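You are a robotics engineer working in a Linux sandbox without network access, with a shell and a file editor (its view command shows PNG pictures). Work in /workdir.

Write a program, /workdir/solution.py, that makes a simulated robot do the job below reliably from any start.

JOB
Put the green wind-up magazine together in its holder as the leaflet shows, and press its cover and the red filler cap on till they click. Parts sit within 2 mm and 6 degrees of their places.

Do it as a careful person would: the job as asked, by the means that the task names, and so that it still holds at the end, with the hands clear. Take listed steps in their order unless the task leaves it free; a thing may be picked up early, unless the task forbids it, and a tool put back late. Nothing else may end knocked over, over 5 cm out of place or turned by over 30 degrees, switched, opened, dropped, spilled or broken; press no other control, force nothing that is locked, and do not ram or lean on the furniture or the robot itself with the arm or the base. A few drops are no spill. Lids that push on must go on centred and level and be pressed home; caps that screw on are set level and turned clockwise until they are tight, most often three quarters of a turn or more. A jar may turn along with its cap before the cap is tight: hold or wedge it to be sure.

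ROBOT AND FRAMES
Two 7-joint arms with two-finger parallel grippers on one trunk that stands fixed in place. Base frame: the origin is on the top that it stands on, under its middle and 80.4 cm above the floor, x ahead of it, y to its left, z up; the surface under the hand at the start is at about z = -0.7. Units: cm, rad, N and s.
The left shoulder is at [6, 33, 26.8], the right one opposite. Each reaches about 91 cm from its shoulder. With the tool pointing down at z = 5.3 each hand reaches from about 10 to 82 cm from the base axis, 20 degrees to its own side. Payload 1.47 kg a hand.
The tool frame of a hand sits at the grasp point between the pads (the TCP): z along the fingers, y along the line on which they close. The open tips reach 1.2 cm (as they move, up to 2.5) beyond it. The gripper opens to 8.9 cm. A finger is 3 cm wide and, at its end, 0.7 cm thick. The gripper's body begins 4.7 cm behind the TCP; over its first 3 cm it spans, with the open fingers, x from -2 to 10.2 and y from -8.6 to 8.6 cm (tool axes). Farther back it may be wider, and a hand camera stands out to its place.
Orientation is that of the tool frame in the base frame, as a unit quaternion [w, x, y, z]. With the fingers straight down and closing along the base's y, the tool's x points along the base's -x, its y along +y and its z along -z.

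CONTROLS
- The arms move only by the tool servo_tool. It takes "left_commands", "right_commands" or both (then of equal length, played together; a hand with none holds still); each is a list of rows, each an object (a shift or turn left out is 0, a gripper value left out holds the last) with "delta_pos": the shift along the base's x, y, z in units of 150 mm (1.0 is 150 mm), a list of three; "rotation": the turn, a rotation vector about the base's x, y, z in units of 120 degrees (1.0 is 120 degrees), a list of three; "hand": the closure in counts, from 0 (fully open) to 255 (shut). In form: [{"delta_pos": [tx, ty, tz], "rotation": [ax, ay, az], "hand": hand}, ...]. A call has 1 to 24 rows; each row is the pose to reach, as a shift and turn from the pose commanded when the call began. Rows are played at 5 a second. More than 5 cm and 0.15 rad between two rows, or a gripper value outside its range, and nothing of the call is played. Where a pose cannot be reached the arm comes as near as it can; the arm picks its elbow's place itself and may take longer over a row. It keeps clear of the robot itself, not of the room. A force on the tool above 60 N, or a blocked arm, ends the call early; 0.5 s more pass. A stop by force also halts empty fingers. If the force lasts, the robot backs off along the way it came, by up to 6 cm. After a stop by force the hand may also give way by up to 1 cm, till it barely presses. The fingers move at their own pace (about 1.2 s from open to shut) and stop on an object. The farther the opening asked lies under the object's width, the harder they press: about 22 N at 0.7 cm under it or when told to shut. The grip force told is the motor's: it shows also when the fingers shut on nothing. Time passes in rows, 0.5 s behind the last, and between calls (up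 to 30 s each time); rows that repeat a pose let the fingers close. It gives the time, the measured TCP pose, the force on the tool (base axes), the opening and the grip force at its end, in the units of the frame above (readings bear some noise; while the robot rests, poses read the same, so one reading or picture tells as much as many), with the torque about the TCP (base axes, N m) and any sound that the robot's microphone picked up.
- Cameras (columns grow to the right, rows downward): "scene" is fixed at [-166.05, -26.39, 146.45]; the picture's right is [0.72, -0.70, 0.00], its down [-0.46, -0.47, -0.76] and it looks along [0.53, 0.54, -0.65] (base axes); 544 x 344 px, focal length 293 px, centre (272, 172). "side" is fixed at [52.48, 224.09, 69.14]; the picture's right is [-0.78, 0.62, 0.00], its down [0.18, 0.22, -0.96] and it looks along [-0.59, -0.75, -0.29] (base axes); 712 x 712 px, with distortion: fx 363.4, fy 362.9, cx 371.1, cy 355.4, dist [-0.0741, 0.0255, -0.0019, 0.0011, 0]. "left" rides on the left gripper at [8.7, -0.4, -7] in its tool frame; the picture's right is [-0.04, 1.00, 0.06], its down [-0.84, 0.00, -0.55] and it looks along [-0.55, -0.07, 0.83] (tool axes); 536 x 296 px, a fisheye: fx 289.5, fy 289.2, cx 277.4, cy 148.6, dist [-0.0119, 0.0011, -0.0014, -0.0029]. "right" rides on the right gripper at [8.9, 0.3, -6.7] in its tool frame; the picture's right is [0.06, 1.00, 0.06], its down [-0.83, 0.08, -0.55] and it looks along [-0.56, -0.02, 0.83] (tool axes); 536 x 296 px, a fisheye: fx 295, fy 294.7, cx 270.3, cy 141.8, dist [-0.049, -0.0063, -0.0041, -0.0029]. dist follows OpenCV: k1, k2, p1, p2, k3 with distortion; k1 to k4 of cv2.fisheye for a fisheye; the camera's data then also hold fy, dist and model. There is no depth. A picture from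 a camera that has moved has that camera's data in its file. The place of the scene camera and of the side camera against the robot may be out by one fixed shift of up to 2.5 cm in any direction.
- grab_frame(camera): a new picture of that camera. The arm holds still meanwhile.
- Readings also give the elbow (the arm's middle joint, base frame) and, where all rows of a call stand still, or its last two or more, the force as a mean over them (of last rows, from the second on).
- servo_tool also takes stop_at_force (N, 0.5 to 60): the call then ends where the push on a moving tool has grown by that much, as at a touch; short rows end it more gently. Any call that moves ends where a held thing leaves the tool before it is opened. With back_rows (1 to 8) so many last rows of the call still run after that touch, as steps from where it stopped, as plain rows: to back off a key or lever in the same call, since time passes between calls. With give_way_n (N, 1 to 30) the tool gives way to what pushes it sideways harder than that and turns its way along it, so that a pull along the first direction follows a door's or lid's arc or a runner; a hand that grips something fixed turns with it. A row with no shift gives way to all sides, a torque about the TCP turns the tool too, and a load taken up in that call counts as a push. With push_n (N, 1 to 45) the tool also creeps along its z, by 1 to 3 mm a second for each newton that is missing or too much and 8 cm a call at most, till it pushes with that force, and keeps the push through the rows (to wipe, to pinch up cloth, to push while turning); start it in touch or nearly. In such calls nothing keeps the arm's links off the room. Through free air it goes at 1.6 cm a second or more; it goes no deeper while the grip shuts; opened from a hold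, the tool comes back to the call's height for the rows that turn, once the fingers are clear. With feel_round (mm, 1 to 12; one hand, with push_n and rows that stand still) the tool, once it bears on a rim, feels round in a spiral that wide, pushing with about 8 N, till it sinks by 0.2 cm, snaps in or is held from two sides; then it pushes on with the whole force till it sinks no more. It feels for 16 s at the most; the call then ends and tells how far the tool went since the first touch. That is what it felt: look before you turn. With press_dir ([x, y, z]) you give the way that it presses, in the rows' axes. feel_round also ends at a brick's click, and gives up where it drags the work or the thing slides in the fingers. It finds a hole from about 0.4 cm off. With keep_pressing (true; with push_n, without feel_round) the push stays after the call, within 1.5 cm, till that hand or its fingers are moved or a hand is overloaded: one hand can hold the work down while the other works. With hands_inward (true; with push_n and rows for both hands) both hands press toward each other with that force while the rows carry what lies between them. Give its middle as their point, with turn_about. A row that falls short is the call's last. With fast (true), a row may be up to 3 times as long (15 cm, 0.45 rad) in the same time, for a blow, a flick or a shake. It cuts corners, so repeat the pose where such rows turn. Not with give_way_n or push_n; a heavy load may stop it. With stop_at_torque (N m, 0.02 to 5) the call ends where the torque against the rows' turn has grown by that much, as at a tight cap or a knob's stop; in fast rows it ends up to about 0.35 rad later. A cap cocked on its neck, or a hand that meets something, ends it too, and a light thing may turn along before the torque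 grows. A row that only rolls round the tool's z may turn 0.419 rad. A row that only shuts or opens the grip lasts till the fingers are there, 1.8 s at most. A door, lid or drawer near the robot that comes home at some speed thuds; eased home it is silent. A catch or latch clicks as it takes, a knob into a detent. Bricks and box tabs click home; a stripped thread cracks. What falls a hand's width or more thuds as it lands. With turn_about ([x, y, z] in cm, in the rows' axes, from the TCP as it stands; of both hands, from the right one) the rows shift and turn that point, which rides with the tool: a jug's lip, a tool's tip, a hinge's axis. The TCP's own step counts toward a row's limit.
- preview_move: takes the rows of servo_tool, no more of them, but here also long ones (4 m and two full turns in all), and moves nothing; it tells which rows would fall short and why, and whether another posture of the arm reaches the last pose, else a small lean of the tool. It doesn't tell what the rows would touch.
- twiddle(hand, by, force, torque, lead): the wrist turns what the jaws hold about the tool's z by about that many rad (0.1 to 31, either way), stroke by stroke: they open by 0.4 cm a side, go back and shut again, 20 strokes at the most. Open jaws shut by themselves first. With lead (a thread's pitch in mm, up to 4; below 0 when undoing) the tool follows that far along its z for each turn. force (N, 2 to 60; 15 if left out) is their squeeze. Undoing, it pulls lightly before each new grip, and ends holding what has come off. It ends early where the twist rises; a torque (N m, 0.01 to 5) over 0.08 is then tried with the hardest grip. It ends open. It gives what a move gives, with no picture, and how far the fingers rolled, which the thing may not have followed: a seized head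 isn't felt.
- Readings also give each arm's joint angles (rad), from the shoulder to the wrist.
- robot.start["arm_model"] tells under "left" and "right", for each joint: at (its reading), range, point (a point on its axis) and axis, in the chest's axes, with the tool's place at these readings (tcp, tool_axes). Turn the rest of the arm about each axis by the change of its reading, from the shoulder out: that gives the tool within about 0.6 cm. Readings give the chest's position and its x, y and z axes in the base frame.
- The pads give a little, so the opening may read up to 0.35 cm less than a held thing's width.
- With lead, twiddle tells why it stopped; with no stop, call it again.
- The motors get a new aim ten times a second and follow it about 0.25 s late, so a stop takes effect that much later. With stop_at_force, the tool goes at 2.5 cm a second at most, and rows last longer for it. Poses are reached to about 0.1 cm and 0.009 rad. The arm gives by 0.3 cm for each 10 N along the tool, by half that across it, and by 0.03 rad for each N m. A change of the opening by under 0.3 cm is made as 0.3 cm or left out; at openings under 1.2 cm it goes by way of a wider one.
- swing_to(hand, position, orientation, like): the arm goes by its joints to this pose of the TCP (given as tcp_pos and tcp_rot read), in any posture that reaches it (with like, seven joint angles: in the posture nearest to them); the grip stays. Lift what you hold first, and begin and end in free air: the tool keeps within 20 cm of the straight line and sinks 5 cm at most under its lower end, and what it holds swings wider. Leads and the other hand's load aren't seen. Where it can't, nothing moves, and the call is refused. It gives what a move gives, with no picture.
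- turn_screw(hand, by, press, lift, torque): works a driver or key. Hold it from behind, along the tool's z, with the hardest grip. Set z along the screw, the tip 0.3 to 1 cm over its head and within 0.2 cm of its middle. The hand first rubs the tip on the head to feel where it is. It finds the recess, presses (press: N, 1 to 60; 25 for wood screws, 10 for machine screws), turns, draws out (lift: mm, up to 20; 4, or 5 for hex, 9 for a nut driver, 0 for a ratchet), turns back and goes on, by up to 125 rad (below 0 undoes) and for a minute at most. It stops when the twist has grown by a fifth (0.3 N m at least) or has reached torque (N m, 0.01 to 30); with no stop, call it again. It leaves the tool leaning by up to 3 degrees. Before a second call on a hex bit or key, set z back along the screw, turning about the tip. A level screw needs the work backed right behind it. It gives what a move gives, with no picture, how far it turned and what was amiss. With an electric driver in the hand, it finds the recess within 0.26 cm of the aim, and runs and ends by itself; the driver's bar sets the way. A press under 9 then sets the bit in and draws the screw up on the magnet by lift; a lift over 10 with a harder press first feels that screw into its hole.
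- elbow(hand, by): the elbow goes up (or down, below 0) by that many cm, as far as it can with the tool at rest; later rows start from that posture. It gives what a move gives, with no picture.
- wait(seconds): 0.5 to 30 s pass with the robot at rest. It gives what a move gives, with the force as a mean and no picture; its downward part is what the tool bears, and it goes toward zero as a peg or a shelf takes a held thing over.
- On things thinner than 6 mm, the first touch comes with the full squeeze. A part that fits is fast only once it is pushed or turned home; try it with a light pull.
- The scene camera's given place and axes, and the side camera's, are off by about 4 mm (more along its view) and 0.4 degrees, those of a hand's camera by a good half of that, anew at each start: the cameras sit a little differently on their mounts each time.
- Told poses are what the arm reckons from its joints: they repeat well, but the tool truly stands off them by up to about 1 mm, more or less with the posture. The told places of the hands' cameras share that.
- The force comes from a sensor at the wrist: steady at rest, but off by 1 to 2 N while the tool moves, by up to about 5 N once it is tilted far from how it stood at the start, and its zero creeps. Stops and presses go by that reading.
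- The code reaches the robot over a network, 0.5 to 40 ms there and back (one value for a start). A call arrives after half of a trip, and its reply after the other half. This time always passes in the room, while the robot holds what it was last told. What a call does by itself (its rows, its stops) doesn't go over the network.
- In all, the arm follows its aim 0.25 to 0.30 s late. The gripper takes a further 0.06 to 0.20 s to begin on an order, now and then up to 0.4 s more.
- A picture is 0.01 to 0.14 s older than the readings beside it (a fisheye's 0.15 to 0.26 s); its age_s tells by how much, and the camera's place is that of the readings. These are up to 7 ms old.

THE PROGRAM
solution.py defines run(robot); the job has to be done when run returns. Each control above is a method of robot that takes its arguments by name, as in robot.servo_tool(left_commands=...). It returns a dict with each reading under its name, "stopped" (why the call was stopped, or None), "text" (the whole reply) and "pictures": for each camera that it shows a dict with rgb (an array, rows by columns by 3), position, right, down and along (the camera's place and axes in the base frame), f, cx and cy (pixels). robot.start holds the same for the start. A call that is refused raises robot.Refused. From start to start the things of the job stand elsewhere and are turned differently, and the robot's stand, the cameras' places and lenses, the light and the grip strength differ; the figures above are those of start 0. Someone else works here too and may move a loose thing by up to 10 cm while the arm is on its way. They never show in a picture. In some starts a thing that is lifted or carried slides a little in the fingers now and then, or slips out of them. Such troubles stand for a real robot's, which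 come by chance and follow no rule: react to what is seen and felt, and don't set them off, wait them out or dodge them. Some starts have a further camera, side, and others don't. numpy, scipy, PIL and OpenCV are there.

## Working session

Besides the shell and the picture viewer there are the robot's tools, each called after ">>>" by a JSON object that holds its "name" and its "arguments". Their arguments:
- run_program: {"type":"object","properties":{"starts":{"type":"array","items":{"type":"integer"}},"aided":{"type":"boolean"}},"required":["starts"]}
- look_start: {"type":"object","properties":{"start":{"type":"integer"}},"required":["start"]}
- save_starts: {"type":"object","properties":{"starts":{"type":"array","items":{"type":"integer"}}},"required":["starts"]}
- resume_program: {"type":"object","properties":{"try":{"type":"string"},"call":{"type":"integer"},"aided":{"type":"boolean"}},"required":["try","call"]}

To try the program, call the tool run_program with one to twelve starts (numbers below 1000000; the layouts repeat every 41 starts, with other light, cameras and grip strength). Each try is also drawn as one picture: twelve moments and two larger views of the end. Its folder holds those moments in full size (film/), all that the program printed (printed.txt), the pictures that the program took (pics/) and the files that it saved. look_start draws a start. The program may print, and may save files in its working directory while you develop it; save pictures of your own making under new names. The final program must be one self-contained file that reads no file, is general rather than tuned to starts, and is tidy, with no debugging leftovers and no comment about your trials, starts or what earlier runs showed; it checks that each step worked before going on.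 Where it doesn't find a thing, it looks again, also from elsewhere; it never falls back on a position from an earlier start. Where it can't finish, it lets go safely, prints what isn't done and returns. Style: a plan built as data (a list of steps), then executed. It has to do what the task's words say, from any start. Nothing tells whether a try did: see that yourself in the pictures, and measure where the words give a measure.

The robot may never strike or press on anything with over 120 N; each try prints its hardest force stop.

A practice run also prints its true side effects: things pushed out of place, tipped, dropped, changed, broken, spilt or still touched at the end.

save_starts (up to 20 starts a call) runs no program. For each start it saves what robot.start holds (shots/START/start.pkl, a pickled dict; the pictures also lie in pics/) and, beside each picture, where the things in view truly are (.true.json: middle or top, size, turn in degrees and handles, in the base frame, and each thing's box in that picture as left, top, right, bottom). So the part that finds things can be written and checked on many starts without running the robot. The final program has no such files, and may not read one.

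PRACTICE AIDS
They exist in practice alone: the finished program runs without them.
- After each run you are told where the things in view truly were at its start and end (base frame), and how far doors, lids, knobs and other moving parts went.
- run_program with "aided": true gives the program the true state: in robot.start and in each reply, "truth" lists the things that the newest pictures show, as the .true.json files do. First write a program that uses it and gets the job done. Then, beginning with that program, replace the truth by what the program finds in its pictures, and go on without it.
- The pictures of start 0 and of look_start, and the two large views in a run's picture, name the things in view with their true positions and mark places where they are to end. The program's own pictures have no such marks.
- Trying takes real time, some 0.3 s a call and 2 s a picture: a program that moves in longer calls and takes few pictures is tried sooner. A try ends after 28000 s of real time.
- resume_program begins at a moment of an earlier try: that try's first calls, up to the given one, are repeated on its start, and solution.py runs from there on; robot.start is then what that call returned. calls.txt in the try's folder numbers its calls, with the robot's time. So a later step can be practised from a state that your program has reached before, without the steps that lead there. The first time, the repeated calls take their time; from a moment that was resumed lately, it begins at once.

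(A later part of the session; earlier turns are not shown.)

```bash
cd /workdir && cat src/h_bench.py
```

```text
# ---------------------------------------------------------------- moving about and looking

NO_LOAD = np.zeros((0, 3))
SURVEY_HEIGHT = 46
ALL_ROUND = np.radians([0, 180, 25, -25, 155, -155, 55, -55, 125, -125, 90, -90])
# Corners of the zone round the holder that the arms may use: along the bench, and toward the wall behind it.
WORK_ZONE = np.array([(side * x, y, 0) for side in (-1, 1) for x, y in ((64, -58), (66, 0), (55, 26), (20, 33))])
# The plainest last, when the places of the others are taken.
PARTS = (COVER, TUBE, CAP, IDLER, WHEEL, FEED, DRUM, BALLAST)


class Bench:
    """The two arms, of which one works while the other is parked, and what they know of the bench."""

    def __init__(self, robot):
        readings = dict(robot.start)
        self.arms = [Arm(robot, side, readings) for side in ("right", "left")]
        self.space = Space(self.arms)
        self.working = None
        self.holder = self.shell = None
        self.holder_for = {}  # the holder's state as each calibrated arm measures it
        self.overviews, self.surveys = [], 0
        self.loose, self.fitted = {}, {}

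    @property
    def things(self):
        return [self.holder, self.shell, *self.loose.values(), *self.fitted.values()]

    @property
    def level(self):
        """The height of the bench top, on which the robot stands too."""
        return self.holder.world(HOLDER.solids[0].low)[2] if self.holder else -0.5

    def others(self, shape):
        return [thing for thing in self.things if thing.shape is not shape]

    def travel(self, arm, goal, load=NO_LOAD, least=-1.0):
        """Takes the hand to the goal; False if there is no way with that much room."""
        if self.working not in (None, arm):
            idle = self.working
            if not self.travel(idle, idle.chain(idle.parking)[2]):
                return False
            self.working = None
        room, stops = self.space.route(arm, goal, load)
        if room < least:
            arm.barred.append(goal)
            return False
        self.working = arm
        return all(arm.swing(pose, joints) for pose, joints in stops)

    def park(self, arm, work):
        """Moves the arm high up, away from the place of work and as far to its own side as it may go."""
        side, places = np.sign(arm.shoulder[1]), []
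        for radius, outward, twist in product((26, 33, 40), np.linspace(-0.6, 1.5, 8), (-2, 0, 2)):
            pose = arm.from_polar(radius, side * outward, 56, twist, 0)
            if self.space.room_at(arm, [pose], FULL_OPENING) >= AMPLE:
                merit = np.hypot(*(pose.position - work)[:2]) + 10 * outward - abs(twist - arm.polar(arm.aim)[3])
                places.append((merit, pose))
        for _, pose in sorted(places, key=lambda place: -place[0])[:12]:
            if self.travel(arm, pose, least=0):
                break
        arm.parking, self.working = arm.joints, None

    def choose(self, offers):
        """Of `offers(arm)`, each (room, choice), the first with ample room or else the roomiest, with its arm.

        The working arm is preferred.
        """
        best = -np.inf, None, None
        for arm in sorted(self.arms, key=lambda arm: arm is not self.working):
            handicap = 0.2 * abs(best[0]) if best[1] else 0.0
            for room, choice in offers(arm):
                if min(room, AMPLE) > best[0] + handicap:
                    best, handicap = (room, arm, choice), 0.01
                if best[0] >= AMPLE:
                    return best
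        return best

    def view(self, target, distances, slants, headings):
        """A picture of the target from the first of these places that leaves room, or None."""
        def offers(arm):
            for distance, heading in product(distances, headings):
                pose = arm.looking_at(target, distance, heading, slant)
                yield self.space.room_at(arm, [pose], FULL_OPENING, NO_LOAD), pose

        for slant in slants:
            for _ in range(3):
                room, arm, pose = self.choose(offers)
                if room < 1:
                    break
                if self.travel(arm, pose):
                    arm.set_opening(FULL_OPENING)
                    return arm.look()
        return None

    def overview(self, spot, heading, distances=(SURVEY_HEIGHT,)):
        """Adds a picture from above the spot, if possible with the hand at that heading; None if out of reach."""
        view = self.view(np.r_[spot[:2], self.level], distances, (0, 0.25, 0.5), heading + ALL_ROUND)
        if view is None:
            return None
        spheres = [part for arm in self.arms for part in (arm.pedestal(), *arm.links(arm.joints))]
        self.overviews.append(Overview(view, np.vstack([MAST, *spheres])))
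        return self.overviews[-1]

    def find_holder(self):
        """Searches the bench ahead, and trusts a sighting once a picture from right above bears it out."""
        ahead = np.array([24.0, 6.0, 0.0])
        for arm in self.arms:
            arm.rise(TALLEST + 8, 3.0)
            arm.parking = arm.joints
        self.park(self.arms[1], ahead)
        for offset in ((0, 0, 0), (0, 24, 0), (0, -18, 0), (12, 8, 0), (-8, 0, 0), (4, 42, 0)):
            spot = ahead + offset
            for _ in range(3):
                overview = self.overview(spot, np.pi)
                holder = overview and overview.spot_holder(self.level)
                if not holder:
                    break
                if np.linalg.norm(holder.position - spot) < 9 and support([overview.view], holder, [in_holder(holder)]) > 0.3:
                    self.holder, self.shell = holder, in_holder(holder)
                    return
                spot = holder.position
        raise Trouble("the holder with the green shell was not found")

    def make_room(self):
        zone = WORK_ZONE * np.sign(self.holder.pose.axes[0, 1])
        self.space.allow(np.c_[self.holder.pose.world(zone), np.zeros(len(zone))])
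        for arm in sorted(self.arms, key=lambda arm: arm is not self.working):
            self.park(arm, self.holder.position)

    def survey(self):
        """Finds the loose parts and what else stands round the holder. Each survey looks from other places."""
        first, aside = len(self.overviews), COMPASS[19 * self.surveys % len(COMPASS)] * 7 * bool(self.surveys)
        for spot in ((0, -12), (26, -8), (24, 13), (0, 13), (-26, 13), (-28, -8)):
            self.overview(self.holder.pose.world(np.r_[spot + aside, 0]), self.holder.state[YAW] + np.pi / 2 + self.surveys)
        if not self.surveys:
            first = 0
            calibrate([overview.view for overview in self.overviews], self.holder,
                      self.holder.free(1, X, Y, Z) + self.holder.free(0.05, YAW, SCALE))
        self.surveys += 1
        self.loose = {}
        for shape in PARTS:
            if shape not in self.fitted:
                self.recognise(shape, self.overviews[first:], lambda at: np.all(abs(self.holder.pose.local(at)) < (45, 34, 9)))
        self.carve()

    def recognise(self, shape, overviews, plausible):
        """Notes where the part lies on the bench, if the pictures show it; gives how well they do."""
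        merit, part = find_part(overviews, Thing(shape, self.level * UP, 0.0, self.holder.size), self.others(shape), plausible)
        self.loose.pop(shape, None)
        if merit > 0.12:
            self.loose[shape] = part
        return merit

    def carve(self):
        posts = np.array([np.zeros(2), *[arm.shoulder[:2] for arm in self.arms]])
        self.space.set_relief(carve_relief(self.overviews, self.level, self.holder, self.loose.values(), posts), self.level)

    def perched(self, pose):
        return pose.position[2] > self.level + 0.6 or pose.axes[2, 2] < 0.995

    def locate(self, shape):
        """Finds the part afresh near its last known place, or by a new survey."""
        if shape not in self.loose:
            self.survey()
        if shape not in self.loose:
            raise Trouble(f"the {shape.name} was not found")
        last, overviews, merit = self.loose[shape], [], 0.0
        heading = self.holder.state[YAW] + np.pi / 2 + len(self.overviews) % 2 * np.pi
        for quarter, distances in ((0, (30, 38, SURVEY_HEIGHT)), (np.pi / 2, (38, SURVEY_HEIGHT))):
            if merit < 0.42:
                overviews += filter(None, [self.overview(last.position, heading + quarter, distances)])
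                merit = self.recognise(shape, overviews, lambda at: np.linalg.norm(at - last.position) < 15)
        if merit < 0.42 and self.holder.covers(last.position, 4):
            self.find_perched(last, overviews)
        if shape not in self.loose:
            raise Trouble(f"the {shape.name} is not near where it was")
        self.carve()
        if shape.turns == 1 and not self.perched(self.loose[shape].pose):
            self.orient(self.loose[shape], overviews[-1].view)
        return self.loose[shape]

    def find_perched(self, last, overviews):
        """Looks from three sides for a part that lies somewhere on the holder or the magazine."""
        target = np.r_[last.position[:2], self.holder.state[Z] + 1.5]
        views = [self.view(target, (20, 27), (0.5, 0.25), self.holder.state[YAW] + side + ALL_ROUND[[0, 2, 3, 6, 7]])
                 for side in (1.2, 3.3, 5.1)]
        guesses = [last]
        for overview, height in product(overviews, (0, RIM, PIN_TOP)):
            spots = overview.spot_part(Thing(last.shape, self.holder.world(height * UP), 0.0, last.size))
            guesses += [part for _, _, part in spots if self.holder.covers(part.position, 2)][:3]
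        if last.shape.turns == 1:
            guesses += [guess.moved_to(guess.pose.turned(np.pi)) for guess in guesses]
        merit, part = best_lie([*filter(None, views), *[overview.view for overview in overviews]], guesses, self.others(last.shape))
        if merit > 0.3:
            self.loose[last.shape] = part

    def orient(self, part, view):
        """Tells the part's two ends apart, with the help of a picture from its side."""
        side = self.view(part.position + UP, (19, 26, 34), (0.55, 0.3), part.state[YAW] + np.pi / 2 + ALL_ROUND)
        self.loose[part.shape] = right_way_round([view, side] if side else [view], part, self.others(part.shape))

    def touch(self, arm, point, tolerance):
        """Lowers the shut fingers onto the point; gives how much higher than that they met something."""
        goal = Pose(point + tip_reach(0) * UP, tool_axes(np.arctan2(arm.aim.axes[1, 0], arm.aim.axes[0, 0])))
        arm.slide(goal.shifted(2.2 * UP))
        arm.set_opening(0)
        return arm.lower(goal, tolerance, tolerance)

    def hover(self, arm, point):
        """Takes the hand, upright, to where its tips are 3 cm over the point."""
        poses = [Pose(point + (3 + tip_reach(0)) * UP, tool_axes(heading)) for heading in self.holder.state[YAW] + ALL_ROUND]
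        poses.sort(key=arm.aim.apart)
        if not self.travel(arm, max(poses, key=lambda pose: min(AMPLE, self.space.room_at(arm, [pose], arm.opening)))):
            raise Trouble(f"the {arm.side} hand found no way to the holder")

    def calibration_views(self, arm):
        """Pictures of the holder from far and from near, in directions that differ as much as there is room for."""
        def roomy(distance, slants):
            poses = [arm.looking_at(self.holder.position, distance, heading, slant)
                     for heading, slant in product(np.radians(np.arange(0, 360, 20)), slants)]
            return [pose for pose in poses if self.space.room_at(arm, [pose], FULL_OPENING, NO_LOAD) >= 2]

        near = roomy(19, (-0.05, 0.55))
        chosen = near[:1]
        while len(chosen) < min(6, len(near)):
            chosen.append(max(near, key=lambda pose: min(
                np.linalg.norm((pose.axes - other.axes) * [[1], [1], [2.5]]) for other in chosen)))
        chosen.sort(key=lambda pose: arm.polar(pose)[3])
        chosen[:0] = sorted(roomy(38, (0, 0.3)), key=lambda pose: arm.polar(pose)[3])[:1]
        arm.set_opening(FULL_OPENING)
        return [arm.look() for pose in chosen if self.travel(arm, pose, least=1.0)]

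    def calibrate(self, arm):
        """Measures the holder, and the mounting of the arm's camera, by sight and by one touch."""
        if arm in self.holder_for:
            self.holder.state[:] = self.holder_for[arm]
            return
        views, around = self.calibration_views(arm), self.things[2:]
        holder = self.holder.moved_to(self.holder.pose)
        sizes = holder.free(0.05, SCALE, STRETCH) * (not self.holder_for)
        unknowns = holder.free(1, X, Y) + holder.free(0.05, YAW) + sizes
        if len(views) < 3 or calibrate(views, holder, unknowns + holder.free(1, Z), around) < 0.25:
            raise Trouble(f"the {arm.side} camera could not be calibrated on the holder")
        if sizes and support(views, in_holder(holder), around) < support(
                views, in_holder(holder.moved_to(holder.pose.turned(np.pi))), around):
            holder.state[YAW] += np.pi
        highest = RIM + COVER.top if COVER in self.fitted else BED + DRUM.top if self.fitted else PIN_TOP
        top = holder.world(np.r_[PINS[1], highest])
        self.hover(arm, top)
        higher = self.touch(arm, top, 0.7)
        arm.rise(top[2] + 6)
        if abs(higher) > 0.6:
            raise Trouble("the shell's pin was not felt where it was seen")
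        holder.state[Z] += higher
        calibrate(views, holder, unknowns, around)
        holder.state[Z] += top[2] + higher - holder.world(highest * UP)[2]
        self.holder.state[:] = self.holder_for[arm] = holder.state
```

```bash
cd /workdir && cat src/i_job.py
```

```text
# ---------------------------------------------------------------- assembling

@dataclass
class Seat:
    """A part's place in the shell's frame, and how the fingers fit in beside it there."""
    at: tuple
    depth: float          # of the finger tips under the part's top
    slack: float          # a part that stops higher than this has missed its seat
    heading: float = 0.0  # of the fingers' width
    offset: float = 0.0   # of the fingers along their width
    proud: float = 0.0    # how much higher it rests till it is pressed home


SEATS = {
    DRUM: Seat((*PINS[1], BED), 0.8, 1.2),
    WHEEL: Seat((*PINS[0], BED), 1.1, 1.2),
    IDLER: Seat((*PINS[2], BED), 0.8, 1.2, -0.4, 0.55),
    FEED: Seat((*PINS[3], BED), 0.8, 1.2, 0.5),
    TUBE: Seat((5.95, 1.75, BED), 0.95, 0.3),
    BALLAST: Seat((5.48, -0.85, BED), 0.8, 0.3, np.pi / 2),
    COVER: Seat((0, 0, RIM), 1.3, 0.5, proud=0.2),
    CAP: Seat((*FILLER_HOLE, RIM + COVER.top - 0.36), 0.85, 0.6, proud=0.2)}
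NUDGES = ((0.1, 0), (0, 0.08), (0, -0.08), (-0.1, 0), (0.16, 0.07), (0.16, -0.07))
WIDE_PLAY, CLOSE_PLAY = 1.4, 0.55  # of the open fingers round a part, on the bench and in the magazine


@dataclass
class Move:
    """A part's move: the tool's pose in the part's frame, and the part's goal in the holder's."""
    arm: Arm
    part: Thing
    grip: Pose
    goal: Pose
    into_seat: bool

    @property
    def width(self):
        return width_across(self.part, self.grip.axes)

    @property
    def held(self):
        """The part where the fingers now have it."""
        return self.part.moved_to(self.arm.pose.carry(self.grip.inverse()))


def width_across(part, axes):
    """The part's width between the fingers of a tool that has these axes in the part's frame."""
    body = part.shape.solids[0]
    return (body.high - body.low)[np.abs(axes[:2, 1]).argmax()] * part.state[SCALE]


def grip_pose(part, heading, depth, offset=0.0, pitch=0.0):
    """The tool's pose in the part's frame; `depth` is that of the tips' lowest corner."""
    axes, body = tool_axes(heading, pitch), part.shape.solids[0]
    middle = (body.low + body.high)[:2] / 2 * part.state[SCALE] + offset * axes[:2, 0]
    tips = np.r_[middle, (part.shape.top - depth) * part.state[STRETCH] + 1.5 * abs(np.sin(pitch))]
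    return Pose(tips - tip_reach(width_across(part, axes)) * axes[:, 2], axes)


class Job(Bench):
    """The steps of the assembly."""

    def __init__(self, robot):
        super().__init__(robot)
        self.carrying = None
        self.clicks_before = {}

    @property
    def clicks(self):
        return sum(arm.clicks for arm in self.arms)

    @property
    def carry_level(self):
        """The height at which a part's foot passes over the magazine."""
        return self.shell.world((RIM + COVER.top if COVER in self.fitted else BED + DRUM.top) * UP)[2] + 1.1

    def seat_in_holder(self, shape):
        return Pose(SEATS[shape].at * self.holder.size[[0, 0, 1]], np.eye(3))

    def play(self, pose):
        return CLOSE_PLAY if self.holder.covers(pose.position, 2) else WIDE_PLAY

    def room_to_grip(self, arm, part, pose, grip):
        """The room that arm and fingers have to take or leave the part in that pose."""
        tool, opening = pose.carry(grip), width_across(part, grip.axes) + self.play(pose)
        room = self.space.room_at(arm, [tool, tool.shifted(9 * UP)], opening)
        if room == -np.inf:
            return room
        near = [other.spheres() for other in self.others(part.shape) if np.linalg.norm(other.position - pose.position) < 17]
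        gap = gap_between(tip_spheres(tool, opening), np.vstack([*near, MAST, *map(Arm.pedestal, self.arms)]))
        return min(room, max(6 * gap, gap))

    def moves_into_seat(self, arm, part):
        """The ways in which the arm can take the part and seat it, each with its room."""
        seat, goal = SEATS[part.shape], self.seat_in_holder(part.shape)
        for flip in (0, 1):
            grip = grip_pose(part, seat.heading + flip * np.pi, seat.depth, seat.offset * (-1) ** flip)
            tool = self.holder.pose.carry(goal).carry(grip)
            room = self.space.room_at(arm, [tool, tool.shifted(3 * UP)], width_across(part, grip.axes))
            if room == -np.inf:
                continue
            angles = 2 * np.pi * np.arange(part.shape.turns) / part.shape.turns
            alike = [part.moved_to(part.pose.turned(angle)) for angle in angles]
            for same in sorted(alike, key=lambda same: abs(arm.polar(same.pose.carry(grip))[3] - arm.polar(tool)[3])):
                yield min(room, self.room_to_grip(arm, part, same.pose, grip)), Move(arm, same, grip, goal, True)

    def any_grips(self, arm, part):
        """All grips on the part, leaning ones too, each with its room."""
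        headings = {ROUND: 24, 2: 4, 1: 2 if part.shape is COVER else 4}[part.shape.turns]
        deep = part.shape.top - part.shape.solids[0].low[2] - 0.25
        styles = [(deep, 0.9 * pitch, pitch) for pitch in (0, 0.25, -0.2, 0.5, 0.75)]
        styles += [(SEATS[part.shape].depth, offset, 0) for offset in (0, 0.55, -0.55)]
        for style, heading in product(styles, 2 * np.pi * np.arange(headings) / headings):
            grip = grip_pose(part, heading, *style)
            yield self.room_to_grip(arm, part, part.pose, grip), grip

    def free_places(self, part):
        """Poses on the bench near the holder in which the part has 2.5 cm to spare all round, the nearest first."""
        spots = [self.holder.pose.world(np.array([x, y, 0.0])) for x, y in product(range(-21, 22, 7), (-14, -10, 0, 10, 14))]
        others = np.vstack([MAST, *map(Arm.pedestal, self.arms), *[other.spheres() for other in self.others(part.shape)]])
        for spot in sorted(spots, key=lambda spot: np.linalg.norm(spot - part.position)):
            if any(other.covers(spot) for other in self.others(part.shape)):
                continue
            for angle in ALL_ROUND:
                there = part.moved_to(Pose(spot, self.holder.pose.axes).at_height(self.level).turned(angle))
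                if gap_between(there.spheres(), others) > 2.5 and self.space.above_relief(there.spheres() + (0, 0, 3, 0)) > 3:
                    yield there

    def best_move(self, part):
        """Straight into the seat if there is room for that; else to a place on the bench from which there is."""
        room, move = -np.inf, None
        if not self.perched(part.pose):
            room, _, move = self.choose(lambda arm: self.moves_into_seat(arm, part))
        if room < 0.9:
            wanted, arm, grip = self.choose(lambda arm: self.any_grips(arm, part))
            wanted = min(wanted, 1.5)
            for there in self.free_places(part):
                if room + 0.3 >= wanted:
                    break
                spare = min(wanted, self.room_to_grip(arm, part, there.pose, grip))
                if spare > room + 0.3:
                    spare = min(spare, self.choose(lambda arm: self.moves_into_seat(arm, there))[0])
                if spare > room + 0.3:
                    room, move = spare, Move(arm, part, grip, self.holder.pose.inverse().carry(there.pose), False)
        if room < -1:
            raise Trouble(f"no hand has room to take the {part.shape.name}")
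        return move

    def calibrate_cameras(self):
        moves = [self.choose(lambda arm: self.moves_into_seat(arm, part)) for part in self.loose.values()]
        for arm in dict.fromkeys(arm for room, arm, _ in moves if room > 0):
            self.calibrate(arm)

    def check_hold(self):
        move = self.carrying
        if move.arm.opening < move.width - 0.5:
            self.carrying = None
            self.loose[move.part.shape] = move.part.moved_to(move.held.pose.at_height(self.level))
            raise Trouble(f"the {move.part.shape.name} is not in the fingers")

    def pick(self, move):
        arm, part, around = move.arm, move.part, self.others(move.part.shape)
        opening, views = move.width + self.play(part.pose), []
        arm.set_opening(opening)
        if not self.travel(arm, part.pose.carry(move.grip).shifted(9 * UP)):
            raise Trouble(f"there is no way to the {part.shape.name}")
        for height in (3.0, 2.0):
            views.append(arm.look())
            measure(views, part, around)
            if support(views[-1:], part, around) < 0.3:
                raise Trouble(f"the {part.shape.name} is not where it was seen")
            arm.slide(part.pose.carry(move.grip.shifted(height * UP)))
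        if arm.lower(part.pose.carry(move.grip), 0.0) > 0.3:
            raise Trouble(f"the fingers met something over the {part.shape.name}")
        arm.set_opening(0)
        if abs(arm.opening - move.width) > 0.3:
            arm.set_opening(max(opening, arm.opening + CLOSE_PLAY))
            raise Trouble(f"the fingers did not close on the {part.shape.name}")
        self.measure_grip(move)
        self.carrying = move
        self.lift(move)
        self.check_hold()

    def lift(self, move):
        move.arm.rise(self.carry_level + move.grip.position[2], 1.0)

    def measure_grip(self, move):
        """Notes how the part lies in the fingers, which have squared it and centred it between them."""
        view, part = move.arm.look(), move.part
        squared = view.tool.carry(move.grip.inverse())
        along = np.cross(view.tool.axes[:, 1], UP)
        position = squared.position + along * (along @ (part.position - squared.position))
        part.state[[X, Y, YAW]] = *position[:2], turn_between(np.eye(3), squared.axes)[2]
        fit([view], [part], part.free(0.02, X, Y), (3, 2, 1.5), self.others(part.shape))
        move.grip = part.pose.inverse().carry(view.tool)
        self.loose[part.shape] = part

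    def carry(self, move, tool):
        arrived = self.travel(move.arm, tool, move.grip.local(move.part.pose.local(move.part.spheres()[:, :3])))
        self.check_hold()
        if not arrived:
            raise Trouble(f"there is no way to carry the {move.part.shape.name}")

    def let_go(self, move):
        """Opens the fingers and leaves the part where it is."""
        self.loose[move.part.shape], self.carrying = move.held, None
        move.arm.set_opening(move.width + CLOSE_PLAY)
        self.lift(move)

    def put_down(self, move, pose):
        self.carry(move, pose.at_height(self.carry_level).carry(move.grip))
        move.arm.lower(pose.carry(move.grip), 0.6, 1.0)
        self.check_hold()
        self.let_go(move)

    def sight_holder(self, view, around):
        """Corrects the holder's place for the arm's error in its present posture."""
        fit([view], [self.holder, self.shell], self.holder.free(0.1, X, Y) + self.holder.free(0.01, Z, YAW),
            (4, 3, 2, 1.5), around)

    def allow_for_slide(self, move, view):
        """Notes it if the part has slid down in the fingers."""
        held = move.held
        slide = max(np.arange(0, 1.0, 0.05), key=lambda slide: support([view], held.moved_to(held.pose.shifted(-slide * UP)), ()))
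        if slide > 0.17:
            move.grip = move.grip.shifted(slide * UP)

    def line_up(self, move):
        """Brings the part over its seat, by way of a place from which the camera sees the shell."""
        def over_seat():
            return self.holder.pose.carry(move.goal).at_height(self.carry_level).carry(move.grip)

        arm, shape = move.arm, move.part.shape
        asides = ((-2, 7.5, 0), (-2, -7.5, 0), (0, 0, 0)) if shape is COVER else ((-4, 0, 0), (-2, 0, 0), (0, 0, 0))
        lookouts = [over_seat().shifted(over_seat().axes @ aside) for aside in asides]
        self.carry(move, max(lookouts, key=lambda pose: min(1.0, self.space.room_at(arm, [pose], arm.opening))))
        view = arm.look()
        self.allow_for_slide(move, view)
        self.sight_holder(view, [*self.others(shape), move.held])
        arm.slide(over_seat(), 1.0)
        self.check_hold()

    def insert(self, move):
        def short():
            self.check_hold()
            return arm.pose.position[2] > goal.position[2] + seat.slack and self.clicks == self.clicks_before[shape]

        arm, shape, seat = move.arm, move.part.shape, SEATS[move.part.shape]
        self.clicks_before[shape] = self.clicks
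        goal = self.holder.pose.carry(move.goal).carry(move.grip).shifted(seat.proud * UP)
        arm.lower(goal, 0.5, seat.slack)
        if short() and shape.turns == ROUND:
            arm.slide(arm.aim, rests=3, push_n=10, feel_round=3)
        for nudge in NUDGES:
            if short():
                nudged = goal.shifted(self.holder.pose.axes[:, :2] @ nudge)
                arm.rise(arm.aim.position[2] + 0.3)
                arm.slide(nudged.at_height(arm.aim.position[2]))
                arm.lower(nudged, 0.5, np.inf)
        if short():
            raise Trouble(f"the {shape.name} did not go in")
        if shape is TUBE:  # Back against its stop, it leaves room for the cover's end wall.
            arm.slide(arm.aim.shifted(-0.15 * self.holder.pose.axes[:, 0]), 0.04, stop_at_force=2.5)
        self.let_go(move)

    def check_seated(self, arm, shape):
        """Feels the height of the part's top, and sees where it lies."""
        seat = SEATS[shape]
        seated = Thing(shape, self.shell.world(np.array(seat.at)), self.holder.state[YAW], self.holder.size)
        higher = self.touch(arm, seated.world(shape.top * UP) + seat.proud * UP, 0.35)
        arm.slide(arm.aim.shifted(6 * UP), 1.0, opening=FULL_OPENING)
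        view = arm.look()
        part = self.loose[shape] = seated.moved_to(seated.pose.shifted((higher + seat.proud) * UP))
        self.sight_holder(view, self.things)
        measure([view], part, self.things, (5, 3, 2, 1.5))
        off = np.hypot(*(self.shell.local(part.position) - seat.at)[:2])
        if not -0.3 < higher < 0.2 or off > 0.2 or support([view], part, self.things) < 0.2:
            raise Trouble(f"the {shape.name} does not sit in its place")
        del self.loose[shape]
        self.fitted[shape] = seated

    def seat(self, shape):
        """Takes the part to its seat, by way of a handier place if need be."""
        for _ in range(3):
            move = self.best_move(self.locate(shape))
            if move.into_seat or move.arm in self.holder_for:
                self.calibrate(move.arm)
            if not self.perched(move.part.pose):
                move.part.state[Z] = self.level
            self.pick(move)
            if move.into_seat:
                self.line_up(move)
                self.insert(move)
                self.check_seated(move.arm, shape)
                return
            self.put_down(move, self.holder.pose.carry(move.goal))
        raise Trouble(f"the {shape.name} could not be brought within reach of its seat")

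    def press_home(self, shape):
        """Presses on the middle of the part till it clicks. One that would not click is first set on anew."""
        if shape not in self.fitted:
            self.seat(shape)
        arm, top = self.working, self.fitted[shape].world(shape.top * UP)
        self.hover(arm, top)
        higher = self.touch(arm, top, 0.5)
        for _ in range(3):
            arm.slide(arm.aim, rests=12, push_n=45)
            higher = self.touch(arm, top, 0.5)
            if self.clicks > self.clicks_before[shape]:
                break
        arm.rise(top[2] + 6)
        if self.clicks == self.clicks_before[shape]:
            self.loose[shape] = self.fitted.pop(shape)
            raise Trouble(f"the {shape.name} did not click")
        if higher > 0.3:
            raise Trouble(f"the {shape.name} clicked but stands too high")

    def recover(self):
        """Sets what is held down on the bench, and lifts the hand off the work."""
        move = self.carrying
        if move:
            self.lift(move)
            places = (there.pose for there in self.free_places(move.held)
                      if self.room_to_grip(move.arm, move.part, there.pose, move.grip) >= 1.5)
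            for pose in chain(islice(places, 3), [move.part.pose]):
                try:
                    self.put_down(move, pose)
                except Trouble as trouble:
                    print(f"Setting it down: {trouble}.")
                if not self.carrying:
                    break
            else:
                move.arm.lower(move.arm.aim.at_height(self.level + move.grip.position[2]), 0.6)
                self.let_go(move)
        if self.working:
            self.working.rise(self.level + 11)

    def withdraw(self):
        if self.working:
            self.travel(self.working, self.working.chain(self.working.parking)[2], least=0.5)


# ---------------------------------------------------------------- the plan

@dataclass
class Step:
    what: str
    action: callable
    arguments: tuple = ()
    tries: int = 2


PLAN = [
    Step("find the holder", Job.find_holder),
    Step("park the arms", Job.make_room),
    Step("survey the bench", Job.survey),
    Step("calibrate the cameras", Job.calibrate_cameras, tries=3),
    *[Step(f"seat the {shape.name}", Job.seat, (shape,), 10) for shape in (DRUM, WHEEL, IDLER, FEED, TUBE, BALLAST)],
    Step("lay the cover on", Job.seat, (COVER,), 10),
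    Step("press the cover till it clicks", Job.press_home, (COVER,), 3),
    Step("set the filler cap in", Job.seat, (CAP,), 10),
    Step("press the filler cap till it clicks", Job.press_home, (CAP,), 3),
]


def carry_out(job, step, robot):
    for _ in range(step.tries):
        try:
            step.action(job, *step.arguments)
            return True
        except (Trouble, robot.Refused) as trouble:
            print(f"Trying to {step.what}: {trouble}.")
            job.recover()
    return False


def run(robot):
    job, left = Job(robot), list(PLAN)
    while left and carry_out(job, left[0], robot):
        left.pop(0)
    job.withdraw()
    print("Not done: " + "; ".join(step.what for step in left) + "." if left else "The magazine is assembled.")
```

```bash
cd /workdir && cat src/d_fit.py src/g_find.py
```

```text
# ---------------------------------------------------------------- measuring

def sample(image, pixels, interpolation=cv2.INTER_LINEAR):
    count = pixels.size // 2
    grid = np.resize(pixels.astype(np.float32), (count // 256 + 1, 256, 2))
    found = cv2.remap(image, grid, None, interpolation, borderMode=cv2.BORDER_REPLICATE)
    return found.reshape(-1, *image.shape[2:])[:count].reshape(pixels.shape[:-1] + image.shape[2:])


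def edge_field(image, valid=...):
    """The direction across the edge at each pixel, as a doubled angle; about 1 long where the edge is clear."""
    slopes = cv2.Scharr(image, -1, 1, 0) + 1j * cv2.Scharr(image, -1, 0, 1)
    energy = (np.abs(slopes) ** 2).sum(2)
    field = (slopes ** 2).sum(2) / (energy + 8 * np.median(energy[valid]) + 0.1)
    return np.dstack([field.real, field.imag]).astype(np.float32)


def across_field(along):
    """What `edge_field` reads on edges that run in these directions."""
    x, y = unit(along).T
    return np.c_[y * y - x * x, -2 * x * y]


class View:
    """A picture of a hand camera, with the pose of the hand that took it."""

    def __init__(self, picture, tool, opening, mount_error):
        self.picture, self.tool, self.opening, self.mount_error = picture, tool, opening, mount_error
        self.camera = Pose(np.array(picture["position"], float),
                           np.array([picture["right"], picture["down"], picture["along"]], float).T)
        colours = np.asarray(picture["rgb"], np.float32)
        self.image = cv2.GaussianBlur(colours / colours.mean(), (0, 0), 0.6)
        self.field = edge_field(self.image)

    @property
    def eye(self):
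        return self.camera.world(self.mount_error[:3])

    def project(self, points):
        lens = self.picture
        ray = (points - self.eye) @ (self.camera.axes @ turn(self.mount_error[3:]))
        off_axis = np.hypot(ray[..., 0], ray[..., 1]) + 1e-9
        angle = np.minimum(np.arctan2(off_axis, ray[..., 2]), 1.3)
        spread = angle * np.polyval([*lens["dist"][3::-1], 1], angle ** 2) / off_axis
        return ray[..., :2] * spread[..., None] * (lens["f"], lens["fy"]) + (lens["cx"], lens["cy"])

    def sees(self, points):
        """Which points are in the picture and not behind the fingers."""
        pixels = self.project(points)
        seen = np.all((pixels > 4) & (pixels < np.array(self.image.shape[1::-1]) - 5), axis=1)
        seen &= unit(points - self.eye) @ self.camera.axes[:, 2] > 0.55
        points, eye = self.tool.local(points), self.tool.local(self.eye)
        half, end = self.opening / 2, tip_reach(self.opening)
        for side in (-1, 1):
            seen &= ~Box((-1.5, 1.5), (side * half, side * (half + 1.1)), (end - 5, end)).hides(points, eye, 0.2)
        return seen & ~Box((-1.5, 1.5), (-9, 9), (-15, end - 4.5)).hides(points, eye, 0.2)

    def visible_edges(self, thing, around):
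        edges = thing.edges(self.eye)
        points = thing.world(edges[:, 0])
        seen = self.sees(points) & ~thing.hides(points, self.eye)
        for other in around:
            if other is not thing:
                seen &= ~other.hides(points, self.eye, -0.015 if other.shape in (HOLDER, SHELL) else 0.1)
        return edges[seen]

    def match(self, thing, edges, reach, tinted):
        """Searches across each edge; gives the pixels found, the directions searched and weights."""
        pixels, ahead, outside = self.project(thing.world(edges[:, :1] + edges * [[0], [0.01], [0.01]])).swapaxes(0, 1)
        along = unit(ahead - pixels)
        across = along[:, ::-1] * (1, -1)
        across *= np.where(((outside - pixels) * across).sum(1) < 0, -1, 1)[:, None]
        steps = np.arange(-reach - 1.5, reach + 1.6, 0.5)
        lines = pixels[:, None] + steps[:, None] * across[:, None]
        colours = np.mean([sample(self.image, lines + side * along[:, None], cv2.INTER_CUBIC)
                           for side in (-1.2, 0, 1.2)], axis=0)
        if tinted:
            tint = ndimage.gaussian_filter1d(np.log(colours.clip(0) + 0.03) @ thing.shape.tint, 1.5, axis=1)
            slope = (tint[:, :-2] - tint[:, 2:]).clip(0)
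        else:
            level = np.linalg.norm(colours.mean(1), axis=1, keepdims=True) + 0.1
            slope = np.linalg.norm(colours[:, 2:] - colours[:, :-2], axis=2) / level
        steps, triples = steps[2:-2], np.array([slope[:, :-2], slope[:, 1:-1], slope[:, 2:]])
        peaks = triples[1] * (triples.argmax(0) == 1) * np.exp(-(steps / reach) ** 2)
        best = peaks.argmax(1)
        before, peak, after = triples[:, np.arange(len(best)), best]
        offset = steps[best] + (0.25 * (after - before) / (2 * peak - before - after + 1e-9)).clip(-0.25, 0.25)
        return pixels + offset[:, None] * across, across, peaks.any(1) * peak ** 2 / (peak ** 2 + 0.05 ** 2)


def fit(views, things, unknowns, reaches, around=(), tinted=False):
    """Adjusts the unknowns (array, index, doubt) till the things' edges lie on those in the pictures.

    `reaches` are the search widths of the rounds in pixels. Gives the share of the edges that agree.
    """
    def values():
        return np.array([array[index] for array, index, _ in unknowns])

    def misses():
        return np.concatenate([((view.project(thing.world(points)) - pixels) * across).sum(1)
                               for view, thing, points, pixels, across, _ in matches])

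    first, trust = values(), np.array([doubt for _, _, doubt in unknowns]) ** -2.0
    for reach in reaches:
        matches = []
        for view, thing in product(views, things):
            edges = view.visible_edges(thing, {*things, *around})
            edges = edges[edges[:, 2].any(1)] if tinted else edges
            if len(edges):
                matches.append((view, thing, edges[:, 0], *view.match(thing, edges, reach, tinted)))
        if not matches:
            return 0.0
        strength, miss, slopes = np.concatenate([match[-1] for match in matches]), misses(), []
        for array, index, _ in unknowns:
            array[index] += 1e-5
            slopes.append((misses() - miss) / 1e-5)
            array[index] -= 1e-5
        slopes, step = np.array(slopes), np.zeros(len(unknowns))
        for _ in range(8):
            weighted = slopes * strength / (1 + ((miss + step @ slopes) / (0.3 * reach)) ** 2) ** 2
            step = -np.linalg.solve(weighted @ slopes.T + np.diag(trust), weighted @ miss + (values() - first) * trust)
        for (array, index, _), change in zip(unknowns, step):
            array[index] += change
    return float(np.mean(strength * (np.abs(miss + step @ slopes) < 0.7)))


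def support(views, thing, around):
    """How well the pictures' edges run along the thing's: up to 1, and about 0 where it is not."""
    votes = [np.zeros(5)]
    for view in views:
        edges = view.visible_edges(thing, around)
        if len(edges):
            pixels, ahead = (view.project(thing.world(edges[:, 0] + step * edges[:, 1])) for step in (0, 0.01))
            votes.append((sample(view.field, pixels) * across_field(ahead - pixels)).sum(1))
    return float(np.concatenate(votes).mean())


def measure(views, part, around, reaches=(12, 8, 5, 3, 2, 1.5)):
    """Refines the place of a part that lies level at about the height it is given."""
    unknowns = part.free(1, X, Y) + part.free(0.03, Z) + part.free(0.2, YAW) * (part.shape.turns < ROUND)
    if part.shape.tint and len(reaches) > 3:
        fit(views, [part], unknowns, reaches[:-2], around, tinted=True)
        reaches = reaches[-3:]
    fit(views, [part], unknowns, reaches, around)
# ---------------------------------------------------------------- finding things

OPPONENTS = np.array([[1, -1, 0], [0, 1, -1], [1 / 3, 1 / 3, 1 / 3]], np.float32).T


def ground_grid(centre, half, cell, height):
    """Points of a level square, x along the first index."""
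    steps = np.arange(-half, half + cell / 2, cell)
    return np.stack(np.meshgrid(centre[0] + steps, centre[1] + steps, [height], indexing="ij"), -1)[:, :, 0]


def frame_kernel(yaw, cell, outer, inner=(0, 0)):
    """Averages over a turned rectangle, less an inner one; both are given by their half sides."""
    points = np.abs(ground_grid((0, 0), cell * np.ceil(np.hypot(*outer) / cell), cell, 0) @ turn(yaw * UP))[..., :2]
    inside = np.all(points < outer, axis=-1) & ~np.all(points < inner, axis=-1)
    return (inside / inside.sum()).astype(np.float32)


def outline_score(field, outline, yaw, scale):
    """At each cell, how well an edge field shows the outline, turned and scaled to cells."""
    points, along = (outline[:, :2] @ turn(-yaw * UP))[..., :2].swapaxes(0, 1)
    cells = np.round(points * scale).astype(int)
    half = np.abs(cells).max()
    kernel = np.zeros((2 * half + 1, 2 * half + 1, 2), np.float32)
    np.add.at(kernel, tuple(cells.T + half), across_field(along[:, ::-1]) / len(cells))
    return sum(cv2.filter2D(field[..., k], -1, kernel[..., k], borderType=cv2.BORDER_CONSTANT) for k in (0, 1))


def in_holder(holder):
    shell = Thing(SHELL, holder.position)
    shell.state = holder.state
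    return shell


class Overview:
    """A view from high above the bench, with the pixels that show the robot and those that show the bare top."""

    def __init__(self, view, robot_spheres):
        self.view = view
        self.robot = np.zeros(view.image.shape[:2], np.uint8)
        for *centre, radius in robot_spheres:
            away = centre - view.eye
            ring = COMPASS @ np.linalg.svd(away[None])[2][1:]
            rays = unit(away) * np.sqrt(max(away @ away - radius ** 2, 1)) + radius * ring
            if (unit(rays) @ view.camera.axes[:, 2]).max() > 0.5:
                cv2.fillPoly(self.robot, [view.project(view.eye + rays).astype(np.int32)], 1)
        colours = np.log(cv2.GaussianBlur(view.image, (0, 0), 1.2) + 0.1)
        slope = np.linalg.norm(np.gradient(colours, axis=(0, 1)), axis=(0, 3))
        smooth = ndimage.binary_erosion(slope < 0.025 + 2.5 * np.percentile(slope, 25), iterations=2, border_value=1)
        lit = smooth & (view.image.mean(2) > 0.25)
        middle = lit & (self.robot == 0)
        middle[:, :120] = middle[:, -120:] = False
        colours = cv2.GaussianBlur(np.log(view.image + 0.03) @ OPPONENTS, (0, 0), 2.3)
        self.colour = np.median(colours[middle if middle.any() else ...].reshape(-1, 3), axis=0)
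        self.chroma = np.linalg.norm((colours - self.colour)[..., :2], axis=2)
        patches = ndimage.label(lit & (self.chroma < 0.15))[0]
        areas = np.bincount(patches.ravel(), weights=patches.ravel() > 0)
        self.bare = ndimage.binary_dilation(areas[patches] > 0.2 * areas.max(), iterations=3).astype(np.uint8)

    def sees(self, points):
        seen = self.view.sees(points.reshape(-1, 3)).reshape(points.shape[:-1])
        return seen & (sample(self.robot, self.view.project(points), cv2.INTER_NEAREST) == 0)

    @lru_cache(32)
    def from_above(self, height, cell):
        """A level grid under the camera, and on it: what is seen, colours, edges and the share of bare bench near by."""
        grid = ground_grid(self.view.eye, 34, cell, height)
        pixels, seen = self.view.project(grid), self.sees(grid)
        image = sample(self.view.image, pixels)
        field = cv2.GaussianBlur(edge_field(image, seen if seen.any() else ...), (0, 0), 0.6) * seen[..., None]
        bare, weight = (cv2.blur(mask.astype(np.float32), (36, 36))
                        for mask in (sample(self.bare, pixels) * seen, seen))
        return grid, seen, np.log(image + 0.03) @ OPPONENTS - self.colour, field, bare / (weight + 1e-3)

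    def spot_holder(self, level):
        """Looks for a green oblong in a frame of wood."""
        cell = 0.4
        grid, seen, colours, _, _ = self.from_above(level + 1.2, cell)
        red, yellow = colours[..., 0].clip(-0.3, 0.35) * seen, (colours @ (0.3, 1, 0)).clip(0, 0.3) * seen
        best, holder = 0.11, None
        for yaw in np.radians(np.arange(-180, 0, 3)):
            inside, frame = frame_kernel(yaw, cell, (8.3, 2.8)), frame_kernel(yaw, cell, (10.6, 4.4), (8.7, 3.1))
            outside = frame_kernel(yaw, cell, (12.5, 6.2), (11.3, 5.0))
            score = np.minimum(cv2.filter2D(red, -1, frame) - cv2.filter2D(red, -1, inside),
                               1.5 * (cv2.filter2D(yellow, -1, inside) - cv2.filter2D(yellow, -1, outside)))
            score *= cv2.filter2D(yellow, -1, frame) > 0.14
            if score.max() > best:
                best, holder = score.max(), Thing(HOLDER, grid.reshape(-1, 3)[score.argmax()] - 0.3 * UP, yaw)
        if holder:
            fit([self.view], [holder, in_holder(holder)], holder.free(2, X, Y) + holder.free(0.1, YAW, SCALE),
                (8, 6, 4, 3), tinted=True)
        return holder

    def spot_part(self, like):
        """The best few places that show the outline and colour of a part which lies as high as `like`."""
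        shape, body = like.shape, like.shape.solids[0]
        cell = 0.4 if shape is COVER else 0.2
        solids = shape.solids[:2] if shape.turns == ROUND else [body]
        yaws = [0.0] if shape.turns == ROUND else np.arange(0, np.pi, 1.5 * cell / body.high[0])
        scores = 0
        for solid in solids[::-1]:
            grid, seen, colours, field, bare = self.from_above(round(like.world(solid.high)[2], 1), cell)
            outline = solid.edges(500 * UP, 0.5 * cell)
            scores += np.array([outline_score(field, outline, yaw, like.state[SCALE] / cell) for yaw in yaws])
        colours = cv2.GaussianBlur(colours, (0, 0), 0.5 * body.high[1] / cell)
        off_colour = np.abs(colours - colours.clip(*np.array(shape.colour).T)) @ (2, 1.5, 1)
        setting = bare.clip(0, 0.35) - 0.35 - off_colour
        merit = (scores.max(0) / len(solids) + setting) * seen
        peaks = np.argwhere((merit == ndimage.maximum_filter(merit, 15)) & (merit > 0.15))
        return [(merit[i, j], setting[i, j],
                 Thing(shape, np.r_[grid[i, j, :2], like.state[Z]], yaws[scores[:, i, j].argmax()], like.size))
                for i, j in sorted(peaks, key=lambda peak: -merit[tuple(peak)])[:12]]


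def find_part(overviews, like, others, plausible):
    """The part at the plausible place, not taken by another thing, that the pictures bear out best, with its merit."""
    spots = sorted((spot for overview in overviews for spot in overview.spot_part(like)), key=lambda spot: -spot[0])
    tried = []
    for _, setting, part in spots:
        taken = any(other.covers(part.position) for other in [*others, *[thing for _, thing in tried]])
        if taken or not plausible(part.position) or len(tried) == 6:
            continue
        supports = []
        for overview in overviews:
            if overview.sees(part.position[None] + UP).all():
                trial = part.moved_to(part.pose)
                measure([overview.view], trial, others, (3, 2, 1.5))
                supports.append(support([overview.view], trial, others))
        supports = sorted(supports)[len(supports) // 3:]
        tried.append((setting + sum(supports) / (len(supports) + 0.25), part))
    find_part.tried = tried
    return max(tried, key=lambda entry: entry[0], default=(0.0, None))


def best_lie(views, guesses, around):
    """Lets each guess at a part shift and tilt freely; gives the one that the pictures bear out best, with its support."""
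    for guess in guesses:
        unknowns = guess.free(1, X, Y, Z) + guess.free(0.3, ROLL, NOD) + guess.free(0.3, YAW) * (guess.shape.turns < ROUND)
        fit(views, [guess], unknowns, (10, 8, 6, 4, 3, 2, 1.5), around)
    return max(((support(views, guess, around), guess) for guess in guesses), key=lambda entry: entry[0])


def right_way_round(views, part, around):
    """The part as it is or turned end for end, whichever the pictures bear out better."""
    def merit(trial):
        total = 0.0
        for view in views:
            measure([view], trial, around)
            total += support([view], trial, around)
        return total

    return max((part.moved_to(part.pose.turned(angle)) for angle in (0, np.pi)), key=merit)


def calibrate(views, holder, unknowns, around=()):
    """Fits those unknowns of the holder together with the errors in the cameras' mountings."""
    things = [holder, in_holder(holder)]
    for error in {id(view.mount_error): view.mount_error for view in views}.values():
        unknowns = unknowns + [(error, index, 0.2 if index < 3 else 0.004) for index in range(6)]
    fit(views, things, unknowns, (14, 10, 7, 5, 3, 2), around, tinted=True)
    return fit(views, things, unknowns, (3, 2, 2, 1.5, 1.5), around)


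def carve_relief(overviews, level, holder, parts, posts):
    """The height of what else stands on the bench: space through which the bench or the kit is seen is empty.

    The robot's own `posts`, and the ground near them that it hides from every view, are left out.
    """
    cells = np.stack(np.meshgrid(*map(np.arange, (*GRID_SHAPE[:2], TALLEST + 1)), indexing="ij"), -1)
    points = cells + GRID_CORNER + level * UP
    near = np.all(np.abs(holder.pose.local(points)) < (62, 40, 50), axis=-1)
    seen, empty, pale = np.zeros((3, *near.shape), int)
    for overview in overviews:
        view, bare = overview.view, overview.bare.copy()
        for thing in (holder, *parts):
            outline = thing.world(thing.edges(view.eye, 1.0)[:, 0])
            if view.sees(outline).any():
                outline = cv2.convexHull(view.project(outline).astype(np.int32))
                cv2.polylines(cv2.fillConvexPoly(bare, outline, 1), [outline], True, 1, 10)
        visible, pixels = overview.sees(points[near]), view.project(points[near])
        seen[near] += visible
        empty[near] += visible * sample(bare, pixels, cv2.INTER_NEAREST)
        pale[near] += visible & (sample(overview.chroma, pixels) < 0.3)
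    solid = empty == 0
    standing = np.cumprod(solid, axis=2).astype(bool)
    from_post = np.abs(points[:, :, :1, :2] - posts).max(3).min(2)
    standing[(from_post < 22) & (seen[..., 0] == 0)] = False
    # The coloured cap of a clear bottle seems to float.
    floating = ndimage.binary_opening(solid & (seen > 1) & (pale == 0) & (cells[..., 2] < 18), np.ones((2, 2, 2)))
    return ndimage.grey_opening(((standing | floating) * (cells[..., 2] + 1)).max(2) * (from_post > 9), 2)
```

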